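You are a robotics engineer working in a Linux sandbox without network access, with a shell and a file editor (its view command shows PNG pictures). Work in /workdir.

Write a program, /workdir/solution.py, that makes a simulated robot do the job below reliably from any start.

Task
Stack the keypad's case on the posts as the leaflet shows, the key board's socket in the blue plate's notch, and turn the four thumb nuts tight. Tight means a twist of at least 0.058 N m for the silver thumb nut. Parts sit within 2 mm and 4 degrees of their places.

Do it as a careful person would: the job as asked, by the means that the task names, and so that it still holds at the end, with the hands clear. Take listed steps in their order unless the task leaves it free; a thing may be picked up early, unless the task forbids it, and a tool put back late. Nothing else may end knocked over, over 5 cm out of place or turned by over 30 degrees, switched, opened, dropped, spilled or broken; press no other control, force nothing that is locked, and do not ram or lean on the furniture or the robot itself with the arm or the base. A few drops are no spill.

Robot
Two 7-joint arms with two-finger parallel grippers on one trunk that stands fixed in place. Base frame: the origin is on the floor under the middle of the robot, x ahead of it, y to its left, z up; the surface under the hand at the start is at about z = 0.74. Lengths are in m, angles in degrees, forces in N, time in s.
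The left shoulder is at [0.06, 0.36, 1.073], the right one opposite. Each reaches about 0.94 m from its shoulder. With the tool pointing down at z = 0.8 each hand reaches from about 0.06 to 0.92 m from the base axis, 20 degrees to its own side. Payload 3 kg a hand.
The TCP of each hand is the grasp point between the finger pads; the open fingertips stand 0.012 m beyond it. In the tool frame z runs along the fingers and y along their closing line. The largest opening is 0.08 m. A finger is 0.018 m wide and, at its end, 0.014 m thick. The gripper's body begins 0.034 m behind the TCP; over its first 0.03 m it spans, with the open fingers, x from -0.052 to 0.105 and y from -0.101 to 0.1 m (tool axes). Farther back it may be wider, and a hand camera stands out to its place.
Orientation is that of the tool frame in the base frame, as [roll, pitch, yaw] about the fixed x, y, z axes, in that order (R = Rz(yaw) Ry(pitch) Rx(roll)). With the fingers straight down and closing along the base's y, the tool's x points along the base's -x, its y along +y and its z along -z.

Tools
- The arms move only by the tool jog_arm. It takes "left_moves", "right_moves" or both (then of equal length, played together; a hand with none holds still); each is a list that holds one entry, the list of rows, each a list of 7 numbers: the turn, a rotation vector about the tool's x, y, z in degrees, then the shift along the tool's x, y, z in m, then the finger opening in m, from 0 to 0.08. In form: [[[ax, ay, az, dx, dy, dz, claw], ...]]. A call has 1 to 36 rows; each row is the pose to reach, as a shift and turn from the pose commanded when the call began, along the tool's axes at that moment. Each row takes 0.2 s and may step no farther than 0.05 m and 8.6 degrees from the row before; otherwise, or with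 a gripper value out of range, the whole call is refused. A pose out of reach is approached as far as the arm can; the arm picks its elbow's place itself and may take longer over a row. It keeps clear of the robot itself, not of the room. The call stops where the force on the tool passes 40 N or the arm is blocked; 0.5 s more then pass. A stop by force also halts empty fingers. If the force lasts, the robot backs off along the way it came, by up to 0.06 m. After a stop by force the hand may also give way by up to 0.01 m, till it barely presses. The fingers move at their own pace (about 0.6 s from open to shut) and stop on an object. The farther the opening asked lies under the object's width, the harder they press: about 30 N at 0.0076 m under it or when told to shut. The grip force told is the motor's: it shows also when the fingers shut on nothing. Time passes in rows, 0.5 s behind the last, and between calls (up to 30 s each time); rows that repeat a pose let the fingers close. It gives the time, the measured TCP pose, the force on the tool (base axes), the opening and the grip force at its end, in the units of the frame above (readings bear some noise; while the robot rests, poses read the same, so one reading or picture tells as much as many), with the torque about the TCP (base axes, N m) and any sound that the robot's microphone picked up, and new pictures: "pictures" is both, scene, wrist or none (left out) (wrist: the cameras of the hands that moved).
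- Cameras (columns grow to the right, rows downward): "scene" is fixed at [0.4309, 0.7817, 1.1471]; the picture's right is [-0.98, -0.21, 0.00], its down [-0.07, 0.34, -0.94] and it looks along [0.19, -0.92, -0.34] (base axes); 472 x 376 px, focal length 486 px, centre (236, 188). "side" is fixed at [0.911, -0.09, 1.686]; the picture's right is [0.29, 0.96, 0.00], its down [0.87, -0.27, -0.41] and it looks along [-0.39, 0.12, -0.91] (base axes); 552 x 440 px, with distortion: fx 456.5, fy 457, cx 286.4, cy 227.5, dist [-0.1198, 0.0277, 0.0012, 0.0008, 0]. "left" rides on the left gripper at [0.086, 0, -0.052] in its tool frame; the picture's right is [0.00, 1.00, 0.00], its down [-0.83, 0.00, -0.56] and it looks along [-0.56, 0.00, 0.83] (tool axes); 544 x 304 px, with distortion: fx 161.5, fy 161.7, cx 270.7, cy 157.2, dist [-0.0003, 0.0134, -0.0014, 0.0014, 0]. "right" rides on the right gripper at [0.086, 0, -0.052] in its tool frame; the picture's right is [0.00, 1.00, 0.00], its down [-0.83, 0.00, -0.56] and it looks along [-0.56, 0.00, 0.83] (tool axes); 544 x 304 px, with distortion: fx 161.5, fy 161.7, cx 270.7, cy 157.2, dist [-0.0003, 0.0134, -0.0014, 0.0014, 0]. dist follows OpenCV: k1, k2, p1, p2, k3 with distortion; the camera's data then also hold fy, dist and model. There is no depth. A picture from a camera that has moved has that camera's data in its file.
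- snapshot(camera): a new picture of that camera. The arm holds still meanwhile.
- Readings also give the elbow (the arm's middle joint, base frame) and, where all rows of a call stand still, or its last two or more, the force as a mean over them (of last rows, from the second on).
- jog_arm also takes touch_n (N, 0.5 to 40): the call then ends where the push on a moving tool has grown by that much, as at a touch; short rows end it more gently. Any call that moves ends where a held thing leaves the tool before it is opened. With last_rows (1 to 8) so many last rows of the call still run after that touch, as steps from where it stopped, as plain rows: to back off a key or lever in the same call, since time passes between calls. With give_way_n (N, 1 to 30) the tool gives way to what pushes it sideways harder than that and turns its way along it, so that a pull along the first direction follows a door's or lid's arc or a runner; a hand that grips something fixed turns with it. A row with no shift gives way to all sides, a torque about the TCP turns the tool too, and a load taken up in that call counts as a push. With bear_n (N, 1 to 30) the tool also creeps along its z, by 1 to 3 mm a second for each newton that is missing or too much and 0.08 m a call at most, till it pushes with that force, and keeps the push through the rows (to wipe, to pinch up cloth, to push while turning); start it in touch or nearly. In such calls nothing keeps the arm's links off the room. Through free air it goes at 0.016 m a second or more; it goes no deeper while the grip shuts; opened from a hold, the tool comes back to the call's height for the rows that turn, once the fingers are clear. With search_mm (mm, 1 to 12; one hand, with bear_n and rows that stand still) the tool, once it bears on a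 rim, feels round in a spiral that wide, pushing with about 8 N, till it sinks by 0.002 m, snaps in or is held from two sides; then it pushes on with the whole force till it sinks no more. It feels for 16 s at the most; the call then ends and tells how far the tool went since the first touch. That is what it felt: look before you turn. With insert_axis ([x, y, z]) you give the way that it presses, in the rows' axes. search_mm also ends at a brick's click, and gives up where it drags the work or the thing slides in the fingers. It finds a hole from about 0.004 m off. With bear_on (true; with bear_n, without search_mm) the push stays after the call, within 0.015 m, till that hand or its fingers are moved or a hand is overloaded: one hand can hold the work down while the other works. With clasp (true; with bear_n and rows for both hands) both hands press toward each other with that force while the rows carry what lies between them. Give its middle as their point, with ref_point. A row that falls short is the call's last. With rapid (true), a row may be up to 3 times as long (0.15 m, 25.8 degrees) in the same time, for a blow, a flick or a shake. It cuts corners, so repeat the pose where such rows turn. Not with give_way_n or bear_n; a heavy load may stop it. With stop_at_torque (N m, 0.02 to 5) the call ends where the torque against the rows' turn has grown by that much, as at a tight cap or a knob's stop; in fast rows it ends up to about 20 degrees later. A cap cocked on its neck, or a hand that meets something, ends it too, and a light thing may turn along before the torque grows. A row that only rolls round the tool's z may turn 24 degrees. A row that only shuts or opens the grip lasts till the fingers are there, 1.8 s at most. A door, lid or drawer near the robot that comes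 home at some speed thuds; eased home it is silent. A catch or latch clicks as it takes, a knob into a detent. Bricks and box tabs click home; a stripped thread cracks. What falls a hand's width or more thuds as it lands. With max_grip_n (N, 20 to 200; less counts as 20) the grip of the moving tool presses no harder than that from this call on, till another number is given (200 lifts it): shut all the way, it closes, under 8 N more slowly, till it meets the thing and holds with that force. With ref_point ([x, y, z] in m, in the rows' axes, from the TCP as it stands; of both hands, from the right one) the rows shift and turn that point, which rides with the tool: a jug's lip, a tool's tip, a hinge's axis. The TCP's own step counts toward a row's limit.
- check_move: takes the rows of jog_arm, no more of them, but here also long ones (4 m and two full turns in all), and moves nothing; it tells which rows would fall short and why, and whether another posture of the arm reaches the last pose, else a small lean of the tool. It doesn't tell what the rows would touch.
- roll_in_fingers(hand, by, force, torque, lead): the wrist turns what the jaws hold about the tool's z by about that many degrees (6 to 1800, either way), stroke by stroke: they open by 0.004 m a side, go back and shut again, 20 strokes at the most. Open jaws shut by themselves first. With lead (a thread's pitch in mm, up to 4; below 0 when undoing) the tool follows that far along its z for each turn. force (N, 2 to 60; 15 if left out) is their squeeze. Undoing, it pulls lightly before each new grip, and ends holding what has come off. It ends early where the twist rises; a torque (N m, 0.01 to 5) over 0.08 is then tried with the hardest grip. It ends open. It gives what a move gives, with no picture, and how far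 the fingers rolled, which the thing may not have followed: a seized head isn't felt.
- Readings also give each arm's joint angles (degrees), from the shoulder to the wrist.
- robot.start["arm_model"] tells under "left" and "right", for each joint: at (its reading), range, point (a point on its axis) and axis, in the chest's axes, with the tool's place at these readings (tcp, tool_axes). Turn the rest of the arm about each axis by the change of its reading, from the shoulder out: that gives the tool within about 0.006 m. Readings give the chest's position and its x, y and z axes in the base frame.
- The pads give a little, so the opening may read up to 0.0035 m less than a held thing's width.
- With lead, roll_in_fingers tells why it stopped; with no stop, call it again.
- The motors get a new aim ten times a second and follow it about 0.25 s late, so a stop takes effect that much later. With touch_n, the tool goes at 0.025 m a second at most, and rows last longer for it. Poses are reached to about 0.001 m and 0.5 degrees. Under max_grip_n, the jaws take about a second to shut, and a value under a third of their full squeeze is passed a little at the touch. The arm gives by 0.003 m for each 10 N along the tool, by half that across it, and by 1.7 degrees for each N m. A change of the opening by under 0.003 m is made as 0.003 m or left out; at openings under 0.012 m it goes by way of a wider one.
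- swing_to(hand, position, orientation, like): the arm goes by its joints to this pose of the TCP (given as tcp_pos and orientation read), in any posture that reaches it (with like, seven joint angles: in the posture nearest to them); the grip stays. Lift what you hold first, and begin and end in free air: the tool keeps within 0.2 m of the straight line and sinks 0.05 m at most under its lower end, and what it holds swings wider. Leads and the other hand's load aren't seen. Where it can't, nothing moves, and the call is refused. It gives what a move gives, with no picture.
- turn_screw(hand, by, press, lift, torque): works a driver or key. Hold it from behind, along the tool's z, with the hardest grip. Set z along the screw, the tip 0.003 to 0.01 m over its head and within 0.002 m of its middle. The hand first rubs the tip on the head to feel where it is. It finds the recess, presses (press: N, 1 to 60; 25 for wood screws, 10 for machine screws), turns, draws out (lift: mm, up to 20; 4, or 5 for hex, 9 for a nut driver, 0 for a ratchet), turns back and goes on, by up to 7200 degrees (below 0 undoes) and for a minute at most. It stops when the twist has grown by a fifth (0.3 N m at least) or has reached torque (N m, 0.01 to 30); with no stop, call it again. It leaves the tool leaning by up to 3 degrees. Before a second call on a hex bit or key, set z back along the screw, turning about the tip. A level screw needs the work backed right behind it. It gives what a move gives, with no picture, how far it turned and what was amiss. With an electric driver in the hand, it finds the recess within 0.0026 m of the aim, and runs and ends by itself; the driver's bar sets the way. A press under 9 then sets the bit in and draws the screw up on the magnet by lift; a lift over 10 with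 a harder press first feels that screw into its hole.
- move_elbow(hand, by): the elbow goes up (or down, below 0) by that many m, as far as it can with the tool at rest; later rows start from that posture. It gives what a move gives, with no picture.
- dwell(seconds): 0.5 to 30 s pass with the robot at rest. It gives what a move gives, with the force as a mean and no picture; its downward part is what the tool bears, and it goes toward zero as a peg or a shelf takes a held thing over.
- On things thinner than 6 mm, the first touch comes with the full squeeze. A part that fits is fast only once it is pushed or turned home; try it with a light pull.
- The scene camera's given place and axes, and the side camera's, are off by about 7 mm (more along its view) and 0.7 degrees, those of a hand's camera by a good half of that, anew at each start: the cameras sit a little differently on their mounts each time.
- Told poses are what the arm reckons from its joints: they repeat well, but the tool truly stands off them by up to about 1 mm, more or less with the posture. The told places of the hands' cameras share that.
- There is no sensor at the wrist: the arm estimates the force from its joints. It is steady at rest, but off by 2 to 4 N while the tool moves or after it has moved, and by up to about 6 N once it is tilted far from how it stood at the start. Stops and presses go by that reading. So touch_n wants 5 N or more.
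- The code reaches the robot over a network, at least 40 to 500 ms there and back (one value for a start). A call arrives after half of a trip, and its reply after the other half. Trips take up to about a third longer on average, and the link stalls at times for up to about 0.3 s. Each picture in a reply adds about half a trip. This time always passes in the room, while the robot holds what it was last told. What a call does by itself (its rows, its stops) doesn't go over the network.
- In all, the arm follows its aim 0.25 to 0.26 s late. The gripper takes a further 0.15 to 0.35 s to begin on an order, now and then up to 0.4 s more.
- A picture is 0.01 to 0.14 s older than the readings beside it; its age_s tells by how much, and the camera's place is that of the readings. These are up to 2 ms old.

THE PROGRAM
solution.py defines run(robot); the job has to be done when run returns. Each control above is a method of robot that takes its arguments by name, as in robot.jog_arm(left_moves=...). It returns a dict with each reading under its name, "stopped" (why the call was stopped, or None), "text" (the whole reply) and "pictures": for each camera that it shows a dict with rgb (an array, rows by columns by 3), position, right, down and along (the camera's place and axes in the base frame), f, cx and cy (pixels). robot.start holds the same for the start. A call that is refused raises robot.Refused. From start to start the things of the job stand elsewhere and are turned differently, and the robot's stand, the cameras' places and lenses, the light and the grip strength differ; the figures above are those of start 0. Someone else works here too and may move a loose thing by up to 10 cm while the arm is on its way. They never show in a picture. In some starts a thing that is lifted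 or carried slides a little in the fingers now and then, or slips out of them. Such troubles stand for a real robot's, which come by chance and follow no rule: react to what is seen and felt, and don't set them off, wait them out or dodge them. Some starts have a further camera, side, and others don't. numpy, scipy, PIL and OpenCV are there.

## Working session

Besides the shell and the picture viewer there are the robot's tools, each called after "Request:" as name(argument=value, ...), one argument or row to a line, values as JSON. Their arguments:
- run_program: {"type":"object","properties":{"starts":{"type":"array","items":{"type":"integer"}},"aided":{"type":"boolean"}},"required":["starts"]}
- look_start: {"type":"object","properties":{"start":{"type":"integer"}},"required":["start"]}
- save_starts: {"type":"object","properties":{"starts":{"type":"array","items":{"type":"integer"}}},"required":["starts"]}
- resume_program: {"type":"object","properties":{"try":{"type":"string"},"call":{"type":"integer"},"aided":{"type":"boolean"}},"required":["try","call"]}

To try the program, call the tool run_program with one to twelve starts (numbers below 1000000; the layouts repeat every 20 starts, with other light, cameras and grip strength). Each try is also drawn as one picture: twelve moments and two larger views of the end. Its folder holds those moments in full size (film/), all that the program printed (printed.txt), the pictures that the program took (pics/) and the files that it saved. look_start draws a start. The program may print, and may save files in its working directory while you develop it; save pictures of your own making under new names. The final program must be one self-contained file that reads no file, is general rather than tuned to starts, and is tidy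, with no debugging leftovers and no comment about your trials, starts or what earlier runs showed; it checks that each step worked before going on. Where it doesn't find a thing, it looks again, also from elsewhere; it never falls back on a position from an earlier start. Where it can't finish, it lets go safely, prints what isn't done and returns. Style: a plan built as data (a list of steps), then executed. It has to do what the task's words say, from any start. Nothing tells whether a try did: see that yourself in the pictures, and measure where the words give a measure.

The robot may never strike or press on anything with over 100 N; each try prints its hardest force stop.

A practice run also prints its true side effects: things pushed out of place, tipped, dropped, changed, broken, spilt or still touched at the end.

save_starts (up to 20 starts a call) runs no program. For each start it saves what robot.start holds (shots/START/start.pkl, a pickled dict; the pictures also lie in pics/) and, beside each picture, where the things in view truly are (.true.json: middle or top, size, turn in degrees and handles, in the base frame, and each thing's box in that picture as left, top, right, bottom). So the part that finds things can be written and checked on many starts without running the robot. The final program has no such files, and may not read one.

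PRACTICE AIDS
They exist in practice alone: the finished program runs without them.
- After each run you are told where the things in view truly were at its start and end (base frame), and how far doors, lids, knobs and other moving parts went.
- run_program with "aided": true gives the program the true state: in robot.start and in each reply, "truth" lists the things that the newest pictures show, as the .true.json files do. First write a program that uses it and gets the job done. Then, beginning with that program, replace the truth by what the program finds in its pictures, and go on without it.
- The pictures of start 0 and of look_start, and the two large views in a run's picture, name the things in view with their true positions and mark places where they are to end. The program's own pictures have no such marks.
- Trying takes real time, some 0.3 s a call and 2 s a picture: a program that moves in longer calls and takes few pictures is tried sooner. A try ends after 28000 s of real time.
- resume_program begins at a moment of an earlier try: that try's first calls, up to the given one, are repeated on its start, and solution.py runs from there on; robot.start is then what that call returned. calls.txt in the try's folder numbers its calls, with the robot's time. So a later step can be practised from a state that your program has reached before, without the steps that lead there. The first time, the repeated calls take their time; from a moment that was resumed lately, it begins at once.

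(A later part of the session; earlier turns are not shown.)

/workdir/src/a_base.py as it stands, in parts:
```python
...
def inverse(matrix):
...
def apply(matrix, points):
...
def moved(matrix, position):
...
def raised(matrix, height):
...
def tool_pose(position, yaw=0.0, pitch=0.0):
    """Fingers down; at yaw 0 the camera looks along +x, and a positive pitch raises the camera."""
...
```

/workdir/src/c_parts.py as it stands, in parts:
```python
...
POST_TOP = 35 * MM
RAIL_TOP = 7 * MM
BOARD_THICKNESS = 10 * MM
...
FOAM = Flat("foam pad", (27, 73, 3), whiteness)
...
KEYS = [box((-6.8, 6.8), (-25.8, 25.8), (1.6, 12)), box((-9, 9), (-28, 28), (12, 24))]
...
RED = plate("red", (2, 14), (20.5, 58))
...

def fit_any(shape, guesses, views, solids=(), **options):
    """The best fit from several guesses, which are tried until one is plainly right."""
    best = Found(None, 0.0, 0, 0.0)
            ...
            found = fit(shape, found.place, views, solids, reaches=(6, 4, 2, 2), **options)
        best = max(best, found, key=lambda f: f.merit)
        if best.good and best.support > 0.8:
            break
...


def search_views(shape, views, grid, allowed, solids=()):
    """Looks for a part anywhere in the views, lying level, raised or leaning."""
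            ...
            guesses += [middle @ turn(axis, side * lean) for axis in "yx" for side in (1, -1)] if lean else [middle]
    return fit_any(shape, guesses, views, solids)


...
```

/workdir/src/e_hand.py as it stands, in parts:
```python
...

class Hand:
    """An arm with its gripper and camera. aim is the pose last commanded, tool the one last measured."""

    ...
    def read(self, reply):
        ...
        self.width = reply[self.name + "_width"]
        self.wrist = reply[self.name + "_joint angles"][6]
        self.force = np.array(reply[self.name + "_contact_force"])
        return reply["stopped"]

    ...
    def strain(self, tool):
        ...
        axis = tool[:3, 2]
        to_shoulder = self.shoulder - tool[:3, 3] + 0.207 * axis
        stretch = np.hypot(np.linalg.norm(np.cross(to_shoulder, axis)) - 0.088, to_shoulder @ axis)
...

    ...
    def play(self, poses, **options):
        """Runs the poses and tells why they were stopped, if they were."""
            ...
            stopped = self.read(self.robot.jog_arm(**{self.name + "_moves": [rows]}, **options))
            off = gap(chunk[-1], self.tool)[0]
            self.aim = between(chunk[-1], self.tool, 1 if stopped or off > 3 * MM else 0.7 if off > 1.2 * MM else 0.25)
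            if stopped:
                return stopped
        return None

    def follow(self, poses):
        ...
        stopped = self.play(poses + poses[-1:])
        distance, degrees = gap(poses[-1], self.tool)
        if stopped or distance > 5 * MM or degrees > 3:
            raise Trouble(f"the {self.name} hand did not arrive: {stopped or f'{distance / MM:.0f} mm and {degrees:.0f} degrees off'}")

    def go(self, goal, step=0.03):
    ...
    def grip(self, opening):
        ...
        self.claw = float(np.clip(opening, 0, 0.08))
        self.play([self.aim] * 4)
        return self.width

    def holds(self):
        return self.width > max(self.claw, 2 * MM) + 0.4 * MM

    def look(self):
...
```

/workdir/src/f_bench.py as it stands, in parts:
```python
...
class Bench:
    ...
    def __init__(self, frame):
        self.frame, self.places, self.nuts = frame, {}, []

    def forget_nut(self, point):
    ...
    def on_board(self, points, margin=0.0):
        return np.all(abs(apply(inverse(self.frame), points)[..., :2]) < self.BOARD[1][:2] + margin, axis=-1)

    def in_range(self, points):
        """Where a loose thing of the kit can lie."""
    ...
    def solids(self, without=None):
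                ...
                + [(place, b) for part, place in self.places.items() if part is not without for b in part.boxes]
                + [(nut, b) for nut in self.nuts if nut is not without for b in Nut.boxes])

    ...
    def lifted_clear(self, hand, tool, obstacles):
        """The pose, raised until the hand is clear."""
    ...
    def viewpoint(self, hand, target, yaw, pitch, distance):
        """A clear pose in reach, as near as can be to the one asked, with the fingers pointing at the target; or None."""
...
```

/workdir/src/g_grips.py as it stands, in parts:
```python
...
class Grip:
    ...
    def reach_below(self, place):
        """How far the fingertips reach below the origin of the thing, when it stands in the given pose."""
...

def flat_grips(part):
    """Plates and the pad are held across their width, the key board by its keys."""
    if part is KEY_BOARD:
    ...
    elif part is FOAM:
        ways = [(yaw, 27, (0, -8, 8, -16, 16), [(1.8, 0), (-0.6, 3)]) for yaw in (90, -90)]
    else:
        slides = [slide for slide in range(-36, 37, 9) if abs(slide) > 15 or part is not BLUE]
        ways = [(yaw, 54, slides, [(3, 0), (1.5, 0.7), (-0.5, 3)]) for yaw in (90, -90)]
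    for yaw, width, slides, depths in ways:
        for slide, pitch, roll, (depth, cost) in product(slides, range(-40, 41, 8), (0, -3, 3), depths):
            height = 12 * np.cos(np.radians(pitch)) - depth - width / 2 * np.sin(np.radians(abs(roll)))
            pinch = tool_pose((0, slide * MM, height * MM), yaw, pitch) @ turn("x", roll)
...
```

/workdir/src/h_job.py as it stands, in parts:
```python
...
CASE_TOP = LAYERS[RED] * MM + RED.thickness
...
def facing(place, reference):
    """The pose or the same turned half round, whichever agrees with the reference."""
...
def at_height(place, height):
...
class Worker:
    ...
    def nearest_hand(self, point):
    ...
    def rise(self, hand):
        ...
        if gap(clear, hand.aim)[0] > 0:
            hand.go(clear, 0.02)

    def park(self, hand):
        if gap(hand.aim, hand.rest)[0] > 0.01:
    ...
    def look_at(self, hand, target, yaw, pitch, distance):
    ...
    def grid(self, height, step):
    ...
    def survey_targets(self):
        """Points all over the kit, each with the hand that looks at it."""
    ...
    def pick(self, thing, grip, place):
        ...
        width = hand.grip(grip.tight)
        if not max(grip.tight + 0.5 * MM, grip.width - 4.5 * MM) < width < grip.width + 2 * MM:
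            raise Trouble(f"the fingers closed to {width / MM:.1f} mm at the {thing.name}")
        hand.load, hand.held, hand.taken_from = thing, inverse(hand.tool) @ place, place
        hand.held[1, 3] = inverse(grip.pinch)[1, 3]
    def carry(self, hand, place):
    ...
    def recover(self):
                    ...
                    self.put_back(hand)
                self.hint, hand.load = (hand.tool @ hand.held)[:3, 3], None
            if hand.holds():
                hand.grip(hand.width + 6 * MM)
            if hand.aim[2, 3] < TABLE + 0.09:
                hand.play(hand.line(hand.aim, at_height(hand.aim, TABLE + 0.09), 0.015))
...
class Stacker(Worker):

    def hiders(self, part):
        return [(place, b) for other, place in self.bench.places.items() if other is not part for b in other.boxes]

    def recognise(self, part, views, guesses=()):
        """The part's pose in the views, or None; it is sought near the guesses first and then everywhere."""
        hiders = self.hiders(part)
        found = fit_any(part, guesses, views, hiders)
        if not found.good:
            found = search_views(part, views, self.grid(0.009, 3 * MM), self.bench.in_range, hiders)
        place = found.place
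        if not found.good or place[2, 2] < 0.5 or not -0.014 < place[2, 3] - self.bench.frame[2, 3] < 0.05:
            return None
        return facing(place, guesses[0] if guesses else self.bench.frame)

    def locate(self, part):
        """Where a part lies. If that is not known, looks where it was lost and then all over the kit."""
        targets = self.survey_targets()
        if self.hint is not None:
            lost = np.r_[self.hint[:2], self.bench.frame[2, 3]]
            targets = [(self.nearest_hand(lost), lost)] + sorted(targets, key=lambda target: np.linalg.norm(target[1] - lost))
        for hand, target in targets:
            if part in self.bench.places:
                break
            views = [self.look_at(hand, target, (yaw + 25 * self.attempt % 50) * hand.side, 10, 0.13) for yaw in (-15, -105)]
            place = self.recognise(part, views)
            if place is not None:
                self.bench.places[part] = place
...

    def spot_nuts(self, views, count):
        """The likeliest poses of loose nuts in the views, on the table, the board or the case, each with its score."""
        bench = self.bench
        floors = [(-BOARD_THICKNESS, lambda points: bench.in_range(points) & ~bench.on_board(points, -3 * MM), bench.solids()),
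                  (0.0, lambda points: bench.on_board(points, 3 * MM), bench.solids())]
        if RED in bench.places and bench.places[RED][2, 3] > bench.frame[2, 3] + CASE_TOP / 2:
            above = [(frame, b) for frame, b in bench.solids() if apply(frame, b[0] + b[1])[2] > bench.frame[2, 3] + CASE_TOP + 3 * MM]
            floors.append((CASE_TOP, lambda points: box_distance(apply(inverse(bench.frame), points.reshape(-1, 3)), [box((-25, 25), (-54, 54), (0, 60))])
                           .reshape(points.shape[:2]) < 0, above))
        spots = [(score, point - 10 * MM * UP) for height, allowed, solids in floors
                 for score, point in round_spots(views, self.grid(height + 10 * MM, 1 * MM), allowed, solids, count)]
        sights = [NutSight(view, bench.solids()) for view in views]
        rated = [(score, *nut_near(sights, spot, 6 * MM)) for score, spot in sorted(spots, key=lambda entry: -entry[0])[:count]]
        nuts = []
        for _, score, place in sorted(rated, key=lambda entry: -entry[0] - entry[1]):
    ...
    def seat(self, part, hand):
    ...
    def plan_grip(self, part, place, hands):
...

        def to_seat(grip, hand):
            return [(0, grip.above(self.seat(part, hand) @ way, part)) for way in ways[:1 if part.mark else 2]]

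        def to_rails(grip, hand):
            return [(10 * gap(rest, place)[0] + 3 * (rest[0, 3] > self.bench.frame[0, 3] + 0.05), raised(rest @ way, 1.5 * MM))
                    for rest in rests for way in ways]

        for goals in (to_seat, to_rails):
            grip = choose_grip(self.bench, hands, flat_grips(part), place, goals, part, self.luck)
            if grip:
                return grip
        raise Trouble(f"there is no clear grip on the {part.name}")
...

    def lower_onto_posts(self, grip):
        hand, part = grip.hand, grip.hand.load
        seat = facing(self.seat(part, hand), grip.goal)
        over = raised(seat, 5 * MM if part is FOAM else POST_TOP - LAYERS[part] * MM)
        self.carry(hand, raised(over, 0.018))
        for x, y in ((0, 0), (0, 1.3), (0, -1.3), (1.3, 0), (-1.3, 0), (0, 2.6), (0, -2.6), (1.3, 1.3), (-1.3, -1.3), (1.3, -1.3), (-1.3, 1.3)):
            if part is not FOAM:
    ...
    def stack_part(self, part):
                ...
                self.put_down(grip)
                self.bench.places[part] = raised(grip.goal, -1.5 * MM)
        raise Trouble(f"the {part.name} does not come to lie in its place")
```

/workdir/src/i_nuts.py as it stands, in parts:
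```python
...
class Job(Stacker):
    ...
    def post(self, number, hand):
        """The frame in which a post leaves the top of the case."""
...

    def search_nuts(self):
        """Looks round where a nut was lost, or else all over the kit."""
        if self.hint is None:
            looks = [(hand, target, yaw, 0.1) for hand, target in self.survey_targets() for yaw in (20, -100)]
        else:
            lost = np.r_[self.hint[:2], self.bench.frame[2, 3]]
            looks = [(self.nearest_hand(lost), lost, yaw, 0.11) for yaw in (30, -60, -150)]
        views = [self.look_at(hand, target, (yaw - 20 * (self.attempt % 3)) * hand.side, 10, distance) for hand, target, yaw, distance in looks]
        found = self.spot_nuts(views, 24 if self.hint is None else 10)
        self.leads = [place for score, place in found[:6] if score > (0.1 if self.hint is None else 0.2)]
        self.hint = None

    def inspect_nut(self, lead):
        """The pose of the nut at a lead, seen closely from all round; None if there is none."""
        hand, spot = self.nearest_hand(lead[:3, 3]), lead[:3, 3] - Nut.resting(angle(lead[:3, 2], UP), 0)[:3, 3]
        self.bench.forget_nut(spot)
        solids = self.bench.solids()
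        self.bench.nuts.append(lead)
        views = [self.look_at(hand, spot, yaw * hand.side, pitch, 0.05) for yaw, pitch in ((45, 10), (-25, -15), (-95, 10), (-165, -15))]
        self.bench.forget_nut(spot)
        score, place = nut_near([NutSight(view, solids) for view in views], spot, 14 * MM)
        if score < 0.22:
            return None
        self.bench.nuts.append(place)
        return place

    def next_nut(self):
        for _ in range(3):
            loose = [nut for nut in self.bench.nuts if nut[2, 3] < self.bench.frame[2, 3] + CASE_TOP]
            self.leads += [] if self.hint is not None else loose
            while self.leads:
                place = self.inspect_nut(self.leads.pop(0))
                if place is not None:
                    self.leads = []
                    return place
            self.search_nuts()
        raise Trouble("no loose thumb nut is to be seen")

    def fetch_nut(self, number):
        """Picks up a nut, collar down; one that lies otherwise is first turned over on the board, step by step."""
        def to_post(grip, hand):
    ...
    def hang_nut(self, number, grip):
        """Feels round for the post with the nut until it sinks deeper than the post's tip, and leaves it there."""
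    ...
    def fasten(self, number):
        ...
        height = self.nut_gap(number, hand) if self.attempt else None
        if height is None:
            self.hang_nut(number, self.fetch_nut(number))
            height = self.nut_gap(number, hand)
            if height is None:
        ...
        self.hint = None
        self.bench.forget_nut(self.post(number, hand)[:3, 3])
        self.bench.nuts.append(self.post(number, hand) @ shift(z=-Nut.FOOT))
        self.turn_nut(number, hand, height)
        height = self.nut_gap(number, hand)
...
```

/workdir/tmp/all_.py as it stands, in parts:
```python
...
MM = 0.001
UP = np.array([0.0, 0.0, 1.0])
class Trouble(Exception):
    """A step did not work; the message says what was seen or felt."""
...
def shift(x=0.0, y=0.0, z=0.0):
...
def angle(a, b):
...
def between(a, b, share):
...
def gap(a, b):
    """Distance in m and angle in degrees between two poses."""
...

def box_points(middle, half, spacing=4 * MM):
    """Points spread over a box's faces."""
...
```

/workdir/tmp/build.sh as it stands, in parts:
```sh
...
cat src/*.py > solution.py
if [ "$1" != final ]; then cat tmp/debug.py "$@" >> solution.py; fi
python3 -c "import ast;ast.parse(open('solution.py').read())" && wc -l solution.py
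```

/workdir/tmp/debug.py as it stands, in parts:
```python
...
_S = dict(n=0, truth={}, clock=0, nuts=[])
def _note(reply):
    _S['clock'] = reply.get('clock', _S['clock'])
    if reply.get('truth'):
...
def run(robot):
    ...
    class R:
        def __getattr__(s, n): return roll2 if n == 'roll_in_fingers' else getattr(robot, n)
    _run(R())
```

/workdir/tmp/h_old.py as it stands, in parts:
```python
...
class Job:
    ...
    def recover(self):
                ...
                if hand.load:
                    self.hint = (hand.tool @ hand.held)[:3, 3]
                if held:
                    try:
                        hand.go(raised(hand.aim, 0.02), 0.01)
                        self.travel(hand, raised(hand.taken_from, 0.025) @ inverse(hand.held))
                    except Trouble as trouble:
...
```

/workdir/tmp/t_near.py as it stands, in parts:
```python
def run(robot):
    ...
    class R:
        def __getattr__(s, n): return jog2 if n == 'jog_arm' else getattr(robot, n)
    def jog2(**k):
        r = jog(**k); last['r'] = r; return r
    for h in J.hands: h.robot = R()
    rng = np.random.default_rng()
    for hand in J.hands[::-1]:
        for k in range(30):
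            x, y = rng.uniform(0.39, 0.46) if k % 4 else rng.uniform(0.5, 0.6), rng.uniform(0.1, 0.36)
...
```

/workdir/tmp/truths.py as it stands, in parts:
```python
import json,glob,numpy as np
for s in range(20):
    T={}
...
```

Request:
run_program(
  starts=[68,28,48],
  aided=true,
)

```text
start 68: the program crashed; ended at 954 s after 267 calls; force stops 0; side effects: none; picture: runs/023_start68/film.png
truly, at the start (base frame, m): purple case plate middle [0.668, 0.231, 0.758], turned -90.0 degrees; blue case plate middle [0.752, -0.231, 0.758], turned -90.0 degrees; white key board middle [0.706, 0.117, 0.765], turned 6.0 degrees; teal case plate middle [0.584, -0.231, 0.758], turned -90.0 degrees; green case plate middle [0.752, 0.231, 0.758], turned -90.0 degrees; yellow case plate middle [0.752, -0.089, 0.758], turned -90.0 degrees; orange case plate middle [0.584, 0.231, 0.758], turned -90.0 degrees; red case plate middle [0.668, -0.231, 0.758], turned -90.0 degrees; grey foam pad middle [0.584, 0.104, 0.758], turned -90.0 degrees; silver thumb nut middle [0.584, 0.007, 0.756], turned 139.0 degrees; silver thumb nut middle [0.584, -0.028, 0.756], turned -90.0 degrees; silver thumb nut middle [0.63, -0.121, 0.756], turned -13.0 degrees; silver thumb nut middle [0.672, -0.116, 0.756], turned 11.0 degrees; brass bottom plate middle [0.668, 0.0, 0.767], turned -90.0 degrees; black kit board middle [0.668, 0.0, 0.749], turned -90.0 degrees; green plug middle [0.634, 0.585, 0.745], turned -90.0 degrees
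truly, at the end (base frame, m): purple case plate middle [0.668, 0.231, 0.758], turned -90.0 degrees; blue case plate middle [0.752, -0.231, 0.758], turned -90.0 degrees; white key board middle [0.706, 0.117, 0.765], turned 6.0 degrees; teal case plate middle [0.584, -0.231, 0.758], turned -90.0 degrees; green case plate middle [0.752, 0.231, 0.758], turned -90.0 degrees; yellow case plate middle [0.752, -0.089, 0.758], turned -90.0 degrees; orange case plate middle [0.584, 0.231, 0.758], turned -90.0 degrees; red case plate middle [0.668, -0.231, 0.758], turned -90.0 degrees; grey foam pad middle [0.584, 0.104, 0.758], turned -90.0 degrees; silver thumb nut middle [0.584, 0.007, 0.756], turned 139.0 degrees; silver thumb nut middle [0.584, -0.028, 0.756], turned -90.0 degrees; silver thumb nut middle [0.63, -0.121, 0.756], turned -13.0 degrees; silver thumb nut middle [0.672, -0.116, 0.756], turned 11.0 degrees; brass bottom plate middle [0.668, 0.0, 0.767], turned -90.0 degrees; black kit board middle [0.668, 0.0, 0.749], turned -90.0 degrees; green plug middle [0.634, 0.585, 0.745], turned -90.0 degrees
Traceback (most recent call last):
  File "solution.py", line 1597, in run
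    J.travel(hand, tool); msg = ''
    ~~~~~~~~^^^^^^^^^^^^
  File "solution.py", line 946, in travel
    hand.follow(self.bench.route(hand, goal))
    ~~~~~~~~~~~^^^^^^^^^^^^^^^^^^^^^^^^^^^^^^
  File "solution.py", line 658, in follow
    stopped = self.play(poses + poses[-1:])
  File "solution.py", line 649, in play
    stopped = self.read(self.robot.jog_arm(**{self.name + "_moves": [rows]}, **options))
                        ~~~~~~~~~~~~~~~~~~^^^^^^^^^^^^^^^^^^^^^^^^^^^^^^^^^^^^^^^^^^^^^
  File "solution.py", line 1588, in jog2
    r = jog(**k); last['r'] = r; return r
Refused: row 1 steps farther than a row can; nothing moved

start 28: the program ran to its end; ended at 1065 s after 302 calls; force stops 0; side effects: none; picture: runs/023_start28/film.png
truly, at the start (base frame, m): purple case plate middle [0.668, 0.231, 0.758], turned -90.0 degrees; blue case plate middle [0.752, -0.231, 0.758], turned -90.0 degrees; white key board middle [0.706, 0.118, 0.765], turned 6.0 degrees; teal case plate middle [0.584, -0.231, 0.758], turned -90.0 degrees; green case plate middle [0.752, 0.231, 0.758], turned -90.0 degrees; yellow case plate middle [0.752, -0.089, 0.758], turned -90.0 degrees; orange case plate middle [0.584, 0.231, 0.758], turned -90.0 degrees; red case plate middle [0.668, -0.231, 0.758], turned -90.0 degrees; grey foam pad middle [0.584, 0.104, 0.758], turned -90.0 degrees; silver thumb nut middle [0.584, 0.007, 0.756], turned 139.0 degrees; silver thumb nut middle [0.584, -0.028, 0.756], turned -90.0 degrees; silver thumb nut middle [0.63, -0.121, 0.756], turned -13.0 degrees; silver thumb nut middle [0.672, -0.116, 0.756], turned 11.0 degrees; brass bottom plate middle [0.668, 0.0, 0.767], turned -90.0 degrees; black kit board middle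 [0.668, 0.0, 0.749], turned -90.0 degrees
truly, at the end (base frame, m): purple case plate middle [0.666, 0.231, 0.758], turned -90.0 degrees; blue case plate middle [0.752, -0.231, 0.758], turned -90.0 degrees; white key board middle [0.705, 0.117, 0.765], turned 6.0 degrees; teal case plate middle [0.584, -0.231, 0.758], turned -90.0 degrees; green case plate middle [0.75, 0.231, 0.758], turned -90.0 degrees; yellow case plate middle [0.751, -0.089, 0.758], turned -90.0 degrees; orange case plate middle [0.533, 0.219, 0.748], turned -91.0 degrees; red case plate middle [0.668, -0.231, 0.758], turned -90.0 degrees; grey foam pad middle [0.583, 0.104, 0.758], turned -90.0 degrees; silver thumb nut middle [0.583, 0.006, 0.756], turned 140.0 degrees; silver thumb nut middle [0.583, -0.029, 0.756], turned -90.0 degrees; silver thumb nut middle [0.629, -0.121, 0.756], turned -13.0 degrees; silver thumb nut middle [0.671, -0.116, 0.756], turned 11.0 degrees; brass bottom plate middle [0.667, 0.0, 0.767], turned -90.0 degrees; black kit board middle [0.667, 0.0, 0.749], turned -90.0 degrees; green plug middle [0.634, 0.585, 0.745], turned -90.0 degrees

start 48: the program crashed; ended at 831 s after 212 calls; force stops 0; side effects: none; picture: runs/023_start48/film.png
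truly, at the start (base frame, m): purple case plate middle [0.668, 0.231, 0.758], turned -90.0 degrees; blue case plate middle [0.752, -0.231, 0.758], turned -90.0 degrees; white key board middle [0.706, 0.118, 0.765], turned 6.0 degrees; teal case plate middle [0.584, -0.231, 0.758], turned -90.0 degrees; green case plate middle [0.752, 0.231, 0.758], turned -90.0 degrees; yellow case plate middle [0.752, -0.089, 0.758], turned -90.0 degrees; orange case plate middle [0.584, 0.231, 0.758], turned -90.0 degrees; red case plate middle [0.668, -0.231, 0.758], turned -90.0 degrees; grey foam pad middle [0.584, 0.104, 0.758], turned -90.0 degrees; silver thumb nut middle [0.584, 0.007, 0.756], turned 139.0 degrees; silver thumb nut middle [0.584, -0.028, 0.756], turned -90.0 degrees; silver thumb nut middle [0.63, -0.121, 0.756], turned -13.0 degrees; silver thumb nut middle [0.672, -0.116, 0.756], turned 11.0 degrees; brass bottom plate middle [0.668, 0.0, 0.767], turned -90.0 degrees; black kit board middle [0.668, 0.0, 0.749], turned -90.0 degrees
truly, at the end (base frame, m): purple case plate middle [0.668, 0.231, 0.758], turned -90.0 degrees; blue case plate middle [0.752, -0.231, 0.758], turned -90.0 degrees; white key board middle [0.706, 0.118, 0.765], turned 6.0 degrees; teal case plate middle [0.584, -0.231, 0.758], turned -90.0 degrees; green case plate middle [0.752, 0.231, 0.758], turned -90.0 degrees; yellow case plate middle [0.752, -0.089, 0.758], turned -90.0 degrees; orange case plate middle [0.584, 0.231, 0.758], turned -90.0 degrees; red case plate middle [0.668, -0.231, 0.758], turned -90.0 degrees; grey foam pad middle [0.584, 0.104, 0.758], turned -90.0 degrees; silver thumb nut middle [0.584, 0.007, 0.756], turned 139.0 degrees; silver thumb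 nut middle [0.584, -0.028, 0.756], turned -90.0 degrees; silver thumb nut middle [0.63, -0.121, 0.756], turned -13.0 degrees; silver thumb nut middle [0.672, -0.116, 0.756], turned 11.0 degrees; brass bottom plate middle [0.668, 0.0, 0.767], turned -90.0 degrees; black kit board middle [0.668, 0.0, 0.749], turned -90.0 degrees; green plug middle [0.634, 0.585, 0.745], turned -90.0 degrees
Traceback (most recent call last):
  File "solution.py", line 1597, in run
    J.travel(hand, tool); msg = ''
    ~~~~~~~~^^^^^^^^^^^^
  File "solution.py", line 946, in travel
    hand.follow(self.bench.route(hand, goal))
    ~~~~~~~~~~~^^^^^^^^^^^^^^^^^^^^^^^^^^^^^^
  File "solution.py", line 658, in follow
    stopped = self.play(poses + poses[-1:])
  File "solution.py", line 649, in play
    stopped = self.read(self.robot.jog_arm(**{self.name + "_moves": [rows]}, **options))
                        ~~~~~~~~~~~~~~~~~~^^^^^^^^^^^^^^^^^^^^^^^^^^^^^^^^^^^^^^^^^^^^^
  File "solution.py", line 1588, in jog2
    r = jog(**k); last['r'] = r; return r
Refused: row 1 steps farther than a row can; nothing moved
```

```bash
cd /workdir; for s in 68 28 48; do echo == $s; grep -B3 -A3 "did not" runs/023_start$s/log.txt | cut -c1-260 | head -42; tail -3 runs/023_start$s/log.txt | cut -c1-200; done
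```

```text
== 68
left 0.44 0.16 -25 0.29 [125.7, 81.1, -72.6, 151.7, 114.2, 65.3, -56.0] [-0.06, 0.0571, 1.0979] 
left 0.44 0.16 -95 0.36 [121.4, 89.9, -77.5, 139.4, 90.1, 78.1, -112.3] [-0.036, 0.048, 1.055] 
left 0.44 0.16 -165 0.40 [107.5, 98.6, -83.5, 134.0, 97.4, 105.7, -192.2] [0.045, 0.0389, 1.017] 
== 28
left 0.59 0.22 -25 0.41 [94.8, 87.5, -76.4, 130.1, 110.8, 71.1, -64.8] [0.113, 0.0378, 1.0671] 
left 0.59 0.22 -95 0.48 [90.3, 85.0, -76.6, 117.5, 82.4, 70.7, -119.2] [0.1381, 0.043, 1.0819] 
left 0.59 0.22 -165 0.71 [71.9, 70.5, -69.5, 107.4, 72.5, 80.3, -192.9] [0.229, 0.092, 1.1511] 
left 0.45 0.24 45 1.73 [97.3, 69.9, -77.7, 140.6, 86.7, 77.0, -5.9] [0.101, 0.0492, 1.1649] the left hand did not arrive: 13 mm and 10 degrees off
TEXT clock: 909.5 left_tcp_pos: [0.4652, 0.2479, 0.8] left_orientation: [-178.4, -10.0, -145.5] left_contact_force: [1.8, -1.2, 0.3] left_torque: [0.05, 0.22, 0.1] left_width: 0.0801 left_finger_force: 0.1 [0.47 0.25 0.8 ]
RISE [0.47 0.25 0.8 ] [97.3, 69.9, -77.7, 140.6, 86.6, 77.0, -6.0]
SWING None [3.5, -14.0, 4.4, 133.4, 1.4, 60.5, 6.7]
left 0.45 0.20 -25 0.29 [106.0, 47.9, -65.4, 150.4, 106.1, 36.3, -74.1] [0.0609, 0.092, 1.2591] 
left 0.45 0.20 -95 0.35 [101.0, 45.3, -62.5, 144.0, 61.9, 35.8, -108.4] [0.0841, 0.0989, 1.2679] 
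left 0.45 0.20 -165 0.39 [74.7, 32.5, -51.4, 137.9, 51.2, 46.6, -184.2] [0.1779, 0.171, 1.312] 
== 48
left 0.40 0.19 -25 0.25 [132.0, 81.0, -71.1, 159.1, 117.4, 66.2, -56.9] [-0.093, 0.0733, 1.096] 
left 0.40 0.19 -95 0.32 [125.7, 82.9, -75.3, 147.3, 89.1, 71.9, -114.2] [-0.0599, 0.057, 1.0911] 
left 0.40 0.19 -165 0.35 [110.7, 89.2, -80.5, 141.6, 92.8, 97.9, -196.2] [0.0249, 0.0351, 1.0641] 
```

```bash
cd /workdir; python3 - <<'E'
def edit(p, *pairs):
    s=open(p).read()
    for a,b in pairs:
        assert s.count(a)==1, (p,a,s.count(a))
        s=s.replace(a,b)
    open(p,'w').write(s)
edit('src/e_hand.py',
('''        self.wrist = reply[self.name + "_joint angles"][6]
        self.force = np.array(reply[self.name + "_contact_force"])
''','''        self.squeeze = reply[self.name + "_finger_force"]
        self.elbow = np.array(reply[self.name + "_elbow"])
'''),
('''            off = gap(chunk[-1], self.tool)[0]
            self.aim = between(chunk[-1], self.tool, 1 if stopped or off > 3 * MM else 0.7 if off > 1.2 * MM else 0.25)
''','''            off, askew = gap(chunk[-1], self.tool)
            if not stopped and (off > 5 * MM or askew > 3):
                stopped = f"it is {off / MM:.0f} mm and {askew:.0f} degrees off"
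            self.aim = between(chunk[-1], self.tool, 1 if stopped or off > 3 * MM else 0.7 if off > 1.2 * MM else 0.25)
'''),
('''        distance, degrees = gap(poses[-1], self.tool)
        if stopped or distance > 5 * MM or degrees > 3:
            raise Trouble(f"the {self.name} hand did not arrive: {stopped or f'{distance / MM:.0f} mm and {degrees:.0f} degrees off'}")
''','''        if stopped:
            raise Trouble(f"the {self.name} hand did not arrive: {stopped}")
'''),
('''        self.play([self.aim] * 4)
        return self.width

    def holds(self):
        return self.width > max(self.claw, 2 * MM) + 0.4 * MM
''','''        if self.play([self.aim] * 4):
            self.play([self.aim] * 4)
        return self.width

    def holds(self):
        return self.width > 2.4 * MM and (self.width > self.claw + 0.4 * MM or self.squeeze > 1.5)

    def keep_elbow_up(self):
        """Over many moves the elbow wanders sideways, until it would leave the arm no room."""
        reach = self.tool[:3, 3] - WRIST_LENGTH * self.tool[:3, 2] - self.shoulder
        if angle(np.cross(reach, self.elbow - self.shoulder), np.cross(reach, UP)) > 25:
            self.read(self.robot.move_elbow(hand=self.name, by=0.3))
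            self.aim = between(self.aim, self.tool, 1 if gap(self.aim, self.tool)[0] > 1.2 * MM else 0.25)
'''),
('self.shoulder - tool[:3, 3] + 0.207 * axis','self.shoulder - tool[:3, 3] + WRIST_LENGTH * axis'),
('''class Hand:
''','''WRIST_LENGTH = 0.207


class Hand:
'''))
edit('src/h_job.py',
('''            hand.go(clear, 0.02)
''','''            hand.go(clear, 0.02)
        hand.keep_elbow_up()
'''))
edit('tmp/debug.py',
('''    _note(reply)
    if reply["stopped"] and''','''    _note(reply); self.force = np.array(reply[self.name + "_contact_force"]); self.q = reply[self.name + "_joint angles"]
    if reply["stopped"] and'''),
('''        def __getattr__(s, n): return roll2 if n == 'roll_in_fingers' else getattr(robot, n)''','''        def __getattr__(s, n): return roll2 if n == 'roll_in_fingers' else elbow2 if n == 'move_elbow' else getattr(robot, n)
    def elbow2(**k):
        r = robot.move_elbow(**k); h = k['hand']; log('elbow', h, r[h + '_joint angles'], r[h + '_elbow'], r['stopped']); return r'''))
s=open('tmp/t_near.py').read()
s=s.replace("return jog2 if n == 'jog_arm' else getattr(robot, n)","return jog2 if n == 'jog_arm' else el if n == 'move_elbow' else getattr(robot, n)")
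s=s.replace("    for h in J.hands: h.robot = R()","""    def el(**k):
        h = k['hand']; a = last['r']; r = robot.move_elbow(**k)
        print('ELBOW', f"{r['clock']-a['clock']:.1f}s", a[h + '_joint angles'], '->', r[h + '_joint angles'], r[h + '_elbow'], (np.array(r[h + '_tcp_pos']) - a[h + '_tcp_pos']) * 1000, np.array(r[h + '_orientation']) - a[h + '_orientation'], r['stopped'], file=out, flush=True)
        return r
    for h in J.hands: h.robot = R()
    for P, (x, y) in zip(PLATES + [KEY_BOARD], PLATE_RESTS): J.bench.places[P] = J.bench.frame @ shift(x * MM, y * MM, 0.007)""")
s=s.replace("range(30)","range(20)")
open('tmp/t_near.py','w').write(s)
E
tmp/build.sh tmp/t_near.py
```

```text
1631 solution.py
```

Request:
run_program(
  starts=[68,28],
  aided=true,
)

```text
start 68: the program ran to its end; ended at 741 s after 212 calls; force stops 0; side effects: none; picture: runs/024_start68/film.png
truly, at the start (base frame, m): purple case plate middle [0.668, 0.231, 0.758], turned -90.0 degrees; blue case plate middle [0.752, -0.231, 0.758], turned -90.0 degrees; white key board middle [0.706, 0.117, 0.765], turned 6.0 degrees; teal case plate middle [0.584, -0.231, 0.758], turned -90.0 degrees; green case plate middle [0.752, 0.231, 0.758], turned -90.0 degrees; yellow case plate middle [0.752, -0.089, 0.758], turned -90.0 degrees; orange case plate middle [0.584, 0.231, 0.758], turned -90.0 degrees; red case plate middle [0.668, -0.231, 0.758], turned -90.0 degrees; grey foam pad middle [0.584, 0.104, 0.758], turned -90.0 degrees; silver thumb nut middle [0.584, 0.007, 0.756], turned 139.0 degrees; silver thumb nut middle [0.584, -0.028, 0.756], turned -90.0 degrees; silver thumb nut middle [0.63, -0.121, 0.756], turned -13.0 degrees; silver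 thumb nut middle [0.672, -0.116, 0.756], turned 11.0 degrees; brass bottom plate middle [0.668, 0.0, 0.767], turned -90.0 degrees; black kit board middle [0.668, 0.0, 0.749], turned -90.0 degrees; green plug middle [0.634, 0.585, 0.745], turned -90.0 degrees
truly, at the end (base frame, m): purple case plate middle [0.668, 0.231, 0.758], turned -90.0 degrees; blue case plate middle [0.752, -0.231, 0.758], turned -90.0 degrees; white key board middle [0.706, 0.117, 0.765], turned 6.0 degrees; teal case plate middle [0.584, -0.231, 0.758], turned -90.0 degrees; green case plate middle [0.752, 0.231, 0.758], turned -90.0 degrees; yellow case plate middle [0.752, -0.089, 0.758], turned -90.0 degrees; orange case plate middle [0.584, 0.231, 0.758], turned -90.0 degrees; red case plate middle [0.668, -0.231, 0.758], turned -90.0 degrees; grey foam pad middle [0.584, 0.104, 0.758], turned -90.0 degrees; silver thumb nut middle [0.584, 0.007, 0.756], turned 139.0 degrees; silver thumb nut middle [0.584, -0.028, 0.756], turned -90.0 degrees; silver thumb nut middle [0.63, -0.121, 0.756], turned -13.0 degrees; silver thumb nut middle [0.672, -0.116, 0.756], turned 11.0 degrees; brass bottom plate middle [0.668, 0.0, 0.767], turned -90.0 degrees; black kit board middle [0.668, 0.0, 0.749], turned -90.0 degrees

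start 28: the program ran to its end; ended at 736 s after 211 calls; force stops 0; side effects: none; picture: runs/024_start28/film.png
truly, at the start (base frame, m): purple case plate middle [0.668, 0.231, 0.758], turned -90.0 degrees; blue case plate middle [0.752, -0.231, 0.758], turned -90.0 degrees; white key board middle [0.706, 0.118, 0.765], turned 6.0 degrees; teal case plate middle [0.584, -0.231, 0.758], turned -90.0 degrees; green case plate middle [0.752, 0.231, 0.758], turned -90.0 degrees; yellow case plate middle [0.752, -0.089, 0.758], turned -90.0 degrees; orange case plate middle [0.584, 0.231, 0.758], turned -90.0 degrees; red case plate middle [0.668, -0.231, 0.758], turned -90.0 degrees; grey foam pad middle [0.584, 0.104, 0.758], turned -90.0 degrees; silver thumb nut middle [0.584, 0.007, 0.756], turned 139.0 degrees; silver thumb nut middle [0.584, -0.028, 0.756], turned -90.0 degrees; silver thumb nut middle [0.63, -0.121, 0.756], turned -13.0 degrees; silver thumb nut middle [0.672, -0.116, 0.756], turned 11.0 degrees; brass bottom plate middle [0.668, 0.0, 0.767], turned -90.0 degrees; black kit board middle [0.668, 0.0, 0.749], turned -90.0 degrees
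truly, at the end (base frame, m): purple case plate middle [0.668, 0.231, 0.758], turned -90.0 degrees; blue case plate middle [0.752, -0.231, 0.758], turned -90.0 degrees; white key board middle [0.706, 0.118, 0.765], turned 6.0 degrees; teal case plate middle [0.584, -0.231, 0.758], turned -90.0 degrees; green case plate middle [0.752, 0.231, 0.758], turned -90.0 degrees; yellow case plate middle [0.752, -0.089, 0.758], turned -90.0 degrees; orange case plate middle [0.584, 0.231, 0.758], turned -90.0 degrees; red case plate middle [0.668, -0.231, 0.758], turned -90.0 degrees; grey foam pad middle [0.584, 0.104, 0.758], turned -90.0 degrees; silver thumb nut middle [0.584, 0.007, 0.756], turned 139.0 degrees; silver thumb nut middle [0.584, -0.028, 0.756], turned -90.0 degrees; silver thumb nut middle [0.63, -0.121, 0.756], turned -13.0 degrees; silver thumb nut middle [0.672, -0.116, 0.756], turned 11.0 degrees; brass bottom plate middle [0.668, 0.0, 0.767], turned -90.0 degrees; black kit board middle [0.668, 0.0, 0.749], turned -90.0 degrees
```

```bash
cd /workdir; grep -c ELBOW runs/024_start*/log.txt; grep "did not" runs/024_start*/log.txt | cut -c1-200; grep ELBOW runs/024_start68/log.txt | cut -c1-230 | head -14
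```

```text
runs/024_start28/log.txt:11
runs/024_start68/log.txt:12
ELBOW 1.2s [-17.7, 41.2, 37.7, 114.8, -22.4, 46.7, -131.9] -> [-4.8, 36.1, 24.5, 115.5, -8.7, 44.3, -140.9] [0.3091, -0.347, 1.284] [-0.2  0.  -0.3] [ 0.  -0.1 -0.1] None
ELBOW 1.4s [55.9, 38.0, -52.3, 132.2, 57.3, 45.9, 4.4] -> [32.2, 26.3, -29.2, 134.6, 37.2, 34.4, 16.7] [0.2539, -0.2849, 1.3242] [-0.2  0.   0.2] [0.  0.  0.1] None
ELBOW 1.4s [89.5, 30.2, -56.5, 146.7, 66.5, 38.2, 19.7] -> [66.4, 19.4, -35.2, 148.7, 51.1, 26.9, 29.0] [0.1708, -0.2251, 1.349] [ 0.  -0.4  0. ] [-0.1  0.   0. ] None
ELBOW 1.7s [56.7, 39.3, -49.4, 127.3, 55.8, 47.3, 10.8] -> [26.4, 27.0, -19.3, 130.1, 30.6, 34.5, 26.4] [0.263, -0.29, 1.3189] [0.  0.  0.1] [-360.     0.1    0.1] None
ELBOW 1.2s [89.2, 27.4, -49.5, 144.8, 63.6, 34.3, 29.1] -> [70.7, 20.4, -32.2, 146.3, 52.0, 26.4, 36.1] [0.1588, -0.2088, 1.3449] [0.  0.1 0.1] [0.  0.  0.1] None
ELBOW 1.6s [61.0, 38.8, -47.9, 126.5, 56.1, 46.4, 16.6] -> [26.9, 26.6, -14.1, 129.7, 28.3, 33.0, 33.8] [0.2591, -0.2819, 1.3203] [-0.5  0.1  0.3] [-359.9    0.1    0.2] None
ELBOW 1.6s [59.8, 47.3, -56.7, 123.7, 62.2, 54.6, 5.9] -> [28.5, 29.5, -24.3, 127.0, 33.2, 37.2, 22.6] [0.27, -0.2839, 1.311] [ 0.  -1.  -0.6] [0. 0. 0.] None
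ELBOW 1.6s [77.6, 41.7, -54.2, 129.1, 63.7, 48.6, 21.3] -> [44.5, 26.3, -21.3, 132.3, 36.6, 32.1, 37.1] [0.23, 0.235, 1.322] [ 0.2  0.5 -0.1] [ 0.   0.  -0.1] None
ELBOW 1.5s [64.7, 42.7, -54.0, 127.3, 61.2, 50.1, 11.6] -> [35.8, 27.8, -24.9, 130.3, 36.2, 35.1, 26.2] [0.254, 0.2629, 1.3169] [-0.3  0.   0.1] [ 0.   0.1 -0.1] None
ELBOW 1.5s [79.7, 31.7, -49.3, 138.7, 61.2, 38.8, 24.5] -> [49.3, 21.3, -20.5, 141.3, 40.3, 26.8, 37.5] [0.204, 0.2369, 1.3391] [0.1 0.1 0.1] [ 0.1  0.1 -0.1] None
ELBOW 1.8s [72.6, 27.6, -52.8, 146.3, 60.0, 36.6, 12.1] -> [31.4, 16.0, -15.1, 149.5, 33.9, 23.5, 29.5] [0.2112, 0.293, 1.3551] [ 0.1  0.9 -0.8] [-0.1  0.3  0. ] None
ELBOW 1.2s [57.1, 37.6, -37.7, 120.3, 48.8, 43.7, 29.2] -> [44.5, 32.9, -24.7, 121.5, 37.9, 38.4, 35.6] [0.2511, 0.2199, 1.2979] [0.1 0.2 0.1] [ 0.   0.1 -0.1] None
```

```bash
cd /workdir; cat > tmp/ed.py <<'E'
def edit(p, *pairs):
    p='/workdir/'+p
    s=open(p).read()
    for a,b in pairs:
        assert s.count(a)==1, (p,a,s.count(a))
        s=s.replace(a,b)
    open(p,'w').write(s)
def between_(p,a,b,new):
    p='/workdir/'+p
    s=open(p).read(); i=s.index(a); j=s.index(b,i) if b else len(s)
    open(p,'w').write(s[:i]+new+s[j:])
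E
cd tmp; python3 - <<'E'
from ed import *
# --- recognition
edit('src/c_parts.py',
('''def fit_any(shape, guesses, views, solids=(), **options):
    """The best fit from several guesses, which are tried until one is plainly right."""''',
'''def fit_any(shape, guesses, views, solids=(), possible=lambda found: True, **options):
    """The best possible fit from several guesses, which are tried until one is plainly right."""'''),
('''        best = max(best, found, key=lambda f: f.merit)
''','''        if found.merit > best.merit and possible(found):
            best = found
'''),
('def search_views(shape, views, grid, allowed, solids=()):','def search_views(shape, views, grid, allowed, solids, possible):'),
('    return fit_any(shape, guesses, views, solids)\n','    return fit_any(shape, guesses, views, solids, possible)\n'))
between_('src/h_job.py','    def hiders(self, part):','    def locate(','''    def hiders(self, part):
        """The other parts' boxes, a little shrunk, so that what lies flush with them still shows."""
        return [(place, (middle, np.maximum(half - 1 * MM, 0.3 * MM)))
                for other, place in self.bench.places.items() if other is not part for middle, half in other.boxes]

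    def recognise(self, part, views, guesses=()):
        """The part's pose in the views, or None; it is sought near the guesses first and then everywhere. The plain
        pad has to show nearly whole, and away from the key board, whose corners look like it."""
        bench, hiders = self.bench, self.hiders(part)

        def allowed(points):
            if part is FOAM and KEY_BOARD in bench.places:
                return bench.in_range(points) & ~within(bench.places[KEY_BOARD], KEY_BOARD.size / 2 + 5 * MM, points)
            return bench.in_range(points)

        def possible(found):
            middle, upright = found.place[:3, 3], found.place[2, 2]
            return (allowed(middle) and upright > 0.3 and -0.014 < middle[2] - bench.frame[2, 3] < 0.05
                    and found.whole > (0.7 if part is FOAM else 0.4))

        found = fit_any(part, guesses, views, hiders, possible)
        if not found.good:
            found = search_views(part, views, self.grid(0.009, 3 * MM), allowed, hiders, possible)
        return facing(found.place, guesses[0] if guesses else bench.frame) if found.good else None

''')
edit('src/a_base.py',
('''def box_points(''','''def within(frame, half, points):
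    """Which points lie over the rectangle with these half sizes round the frame's origin."""
    return np.all(abs(apply(inverse(frame), points)[..., :2]) < half[:2], axis=-1)


def box_points('''))
edit('src/f_bench.py',
('''        return np.all(abs(apply(inverse(self.frame), points)[..., :2]) < self.BOARD[1][:2] + margin, axis=-1)''','''        return within(self.frame, self.BOARD[1] + margin, points)'''),
('''        self.frame, self.places, self.nuts = frame, {}, []
''','''        self.frame, self.places = frame, {}
        self.nuts, self.hung = [], {}       # the loose nuts, and those on the posts by the post's number
'''),
('''for nut in self.nuts if nut is not without for b in Nut.boxes])''','''for nut in self.nuts + list(self.hung.values()) if nut is not without for b in Nut.boxes])'''))
# --- grips
edit('src/g_grips.py',
('''def flat_grips(part):
    """Plates and the pad are held across their width, the key board by its keys."""''','''def flat_grips(part, place):
    """Plates and the pad are held across their width, the key board by its keys. One that lies aslant may also be
    taken with both fingertips at the same height."""'''),
('[(1.8, 0), (-0.6, 3)]','[(1.8, 0), (-0.6, 3), (-1.3, 6)]'),
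('[(3, 0), (1.5, 0.7), (-0.5, 3)]','[(3, 0), (1.5, 0.7), (-0.5, 3), (-1.3, 6)]'),
('''        for slide, pitch, roll, (depth, cost) in product(slides, range(-40, 41, 8), (0, -3, 3), depths):
''','''        slant = 90 - angle((place @ tool_pose((0, 0, 0), yaw))[:3, 1], UP)
        rolls = [0, -3, 3] + [slant, slant * 0.6] * int(4.5 < abs(slant) < 25)
        for slide, pitch, roll, (depth, cost) in product(slides, range(-40, 41, 8), rolls, depths):
'''))
between_('src/h_job.py','        def to_seat(grip, hand):','        for goals in (to_seat','''        def to_seat(grip, hand):
            goals = [grip.above(self.seat(part, hand) @ way, part) for way in ways[:1 if part.mark else 2]]
            threaded = self.stack[hand][2, 3] + POST_TOP - goals[0][2, 3]
            return [(max(0.0, 4.5 - threaded / MM), goal) for goal in goals if threaded > 2.5 * MM]

        def to_rails(grip, hand):
            height = max(0.0, grip.reach_below(self.bench.frame) - RAIL_TOP) + 1.5 * MM
            return [(10 * gap(rest, place)[0] + 3 * (rest[0, 3] > self.bench.frame[0, 3] + 0.05), raised(rest @ way, height))
                    for rest in rests for way in ways]

''')
edit('src/h_job.py',
('flat_grips(part), place','flat_grips(part, place), place'),
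('''grip.width + 2 * MM:
            raise Trouble''','''grip.width + 2 * MM:
            hand.grip(grip.wide)
            raise Trouble'''),
('''                self.hint, hand.load = (hand.tool @ hand.held)[:3, 3], None
            if hand.holds():
                hand.grip(hand.width + 6 * MM)
''','''                self.hint = (hand.tool @ hand.held)[:3, 3]
            if hand.load or hand.holds():
                hand.grip(hand.width + 7 * MM)
            hand.load = None
'''),
('''    def lower_onto_posts(self, grip):
''','''    def bring_in_line(self, hand, seat):
        """Carries a part round to one end of the case, from where it comes in along the rows of posts."""
        start = hand.tool @ hand.held
        x, y, _ = apply(inverse(seat), start[:3, 3])
        end, obstacles = np.copysign(0.128, y), self.bench.obstacles()
        corners = [moved(start, apply(seat, (x, end, 0)))] * int(abs(y) < 0.11) + [seat @ shift(y=end)]
        for corner in corners if abs(x) > 0.02 else []:
            tool = self.bench.lifted_clear(hand, at_height(corner, start[2, 3]) @ inverse(hand.held), obstacles)
            if hand.strain(tool) < 4.5:
                self.carry(hand, tool @ hand.held)

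    def lower_onto_posts(self, grip):
'''),
('''        self.carry(hand, raised(over, 0.018))
''','''        self.bring_in_line(hand, seat)
        self.carry(hand, raised(over, 0.018))
'''),
('self.bench.places[part] = raised(grip.goal, -1.5 * MM)','self.bench.places[part] = at_height(grip.goal, self.bench.frame[2, 3] + RAIL_TOP)'))
# --- nuts
between_('src/h_job.py','    def spot_nuts(','        spots = [(score','''    def spot_nuts(self, views, count):
        """The likeliest poses of loose nuts in the views, on the table, the board or the case, each with its score."""
        bench = self.bench

        def on_case(points):
            taken = [within(nut, np.full(2, 13 * MM), points) for nut in bench.hung.values()]
            return within(bench.frame, RED.size / 2, points) & ~np.any(taken + [within(bench.frame, KEYS[1][1] + 4 * MM, points)], axis=0)

        floors = [(-BOARD_THICKNESS, lambda points: bench.in_range(points) & ~bench.on_board(points, -3 * MM), bench.solids()),
                  (0.0, lambda points: bench.on_board(points, 3 * MM), bench.solids())]
        if RED in bench.places and bench.places[RED][2, 3] > bench.frame[2, 3] + CASE_TOP / 2:
            above = [(frame, b) for frame, b in bench.solids() if apply(frame, b[0] + b[1])[2] > bench.frame[2, 3] + CASE_TOP + 3 * MM]
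            floors.append((CASE_TOP, on_case, above))
''')
between_('src/i_nuts.py','    def search_nuts(','    def fetch_nut(','''    def search_nuts(self):
        """Looks round where a nut was lost, or else all over the kit; tells where loose nuts may lie."""
        if self.hint is None:
            looks = [(hand, target, yaw, 0.1) for hand, target in self.survey_targets() for yaw in (20, -100)]
        else:
            lost = np.r_[self.hint[:2], self.bench.frame[2, 3]]
            looks = [(self.nearest_hand(lost), lost, yaw, 0.11) for yaw in (30, -60, -150)]
        count, self.hint = 24 if self.hint is None else 10, None
        views = [self.look_at(hand, target, (yaw - 20 * (self.attempt % 3)) * hand.side, 10, distance) for hand, target, yaw, distance in looks]
        return [place for score, place in self.spot_nuts(views, count) if score > (0.07 if count > 10 else 0.13)]

    def inspect_nut(self, lead):
        """The pose of the loose nut at a lead, seen closely from all round; None if there is none."""
        bench, hand = self.bench, self.nearest_hand(lead[:3, 3])
        spot = lead[:3, 3] - Nut.resting(angle(lead[:3, 2], UP), 0)[:3, 3]
        bench.forget_nut(spot)
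        solids = bench.solids()
        bench.nuts.append(lead)
        ways = [(yaw * hand.side, pitch, 0.05) for yaw, pitch in ((45, 10), (-25, -15), (-95, 10), (-165, -15))]
        views = [self.look_at(hand, spot, *way) for way in ways if bench.viewpoint(hand, spot, *way) is not None]
        bench.forget_nut(spot)
        score, place = nut_near([NutSight(view, solids) for view in views], spot, 14 * MM)
        if score < 0.15 or any(gap(place, nut)[0] < 13 * MM for nut in bench.hung.values()):
            return None
        bench.nuts.append(place)
        return place

    def next_nut(self):
        """A loose nut: the one last handled, else one seen earlier, else one found by a new search."""
        ruled_out = []
        for _ in range(4):
            if self.leads or self.hint is not None or not self.bench.nuts:
                leads = self.leads or self.search_nuts()
            else:
                leads = self.bench.nuts[:]
            self.leads = []
            for lead in [lead for lead in leads if all(gap(lead, other)[0] > 8 * MM for other in ruled_out)][:5]:
                place = self.inspect_nut(lead)
                if place is not None:
                    return place
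                ruled_out.append(lead)
        raise Trouble("no loose thumb nut is to be seen")

''')
edit('src/i_nuts.py',
('''        self.bench.forget_nut(self.post(number, hand)[:3, 3])
        self.bench.nuts.append(self.post(number, hand) @ shift(z=-Nut.FOOT))
''','''        self.bench.forget_nut(self.post(number, hand)[:3, 3])
        self.bench.hung[number] = self.post(number, hand) @ shift(z=-Nut.FOOT)
'''),
('''        if height is None:
            self.hang_nut(''','''        if height is None:
            self.bench.hung.pop(number, None)
            self.hang_nut('''))
E
cd ..; tmp/build.sh; cd tmp;  export OMP_NUM_THREADS=1 OPENBLAS_NUM_THREADS=1; (python3 rec_t.py 0 2 > r0.txt 2>&1 &  python3 rec_t.py 1 2 > r1.txt 2>&1; wait); sort -k1,1n -k2,2n r0.txt r1.txt | grep "foam\|None\|key\|rror"
```

```text
1605 solution.py
NameError: name 'within' is not defined
NameError: name 'within' is not definedTraceback (most recent call last):
  File "<stdin>", line 40, in <module>
  File "/workdir/tmp/ed.py", line 5, in edit
    assert s.count(a)==1, (p,a,s.count(a))
           ^^^^^^^^^^^^^
AssertionError: ('/workdir/src/a_base.py', 'def box_points(', 0)
```

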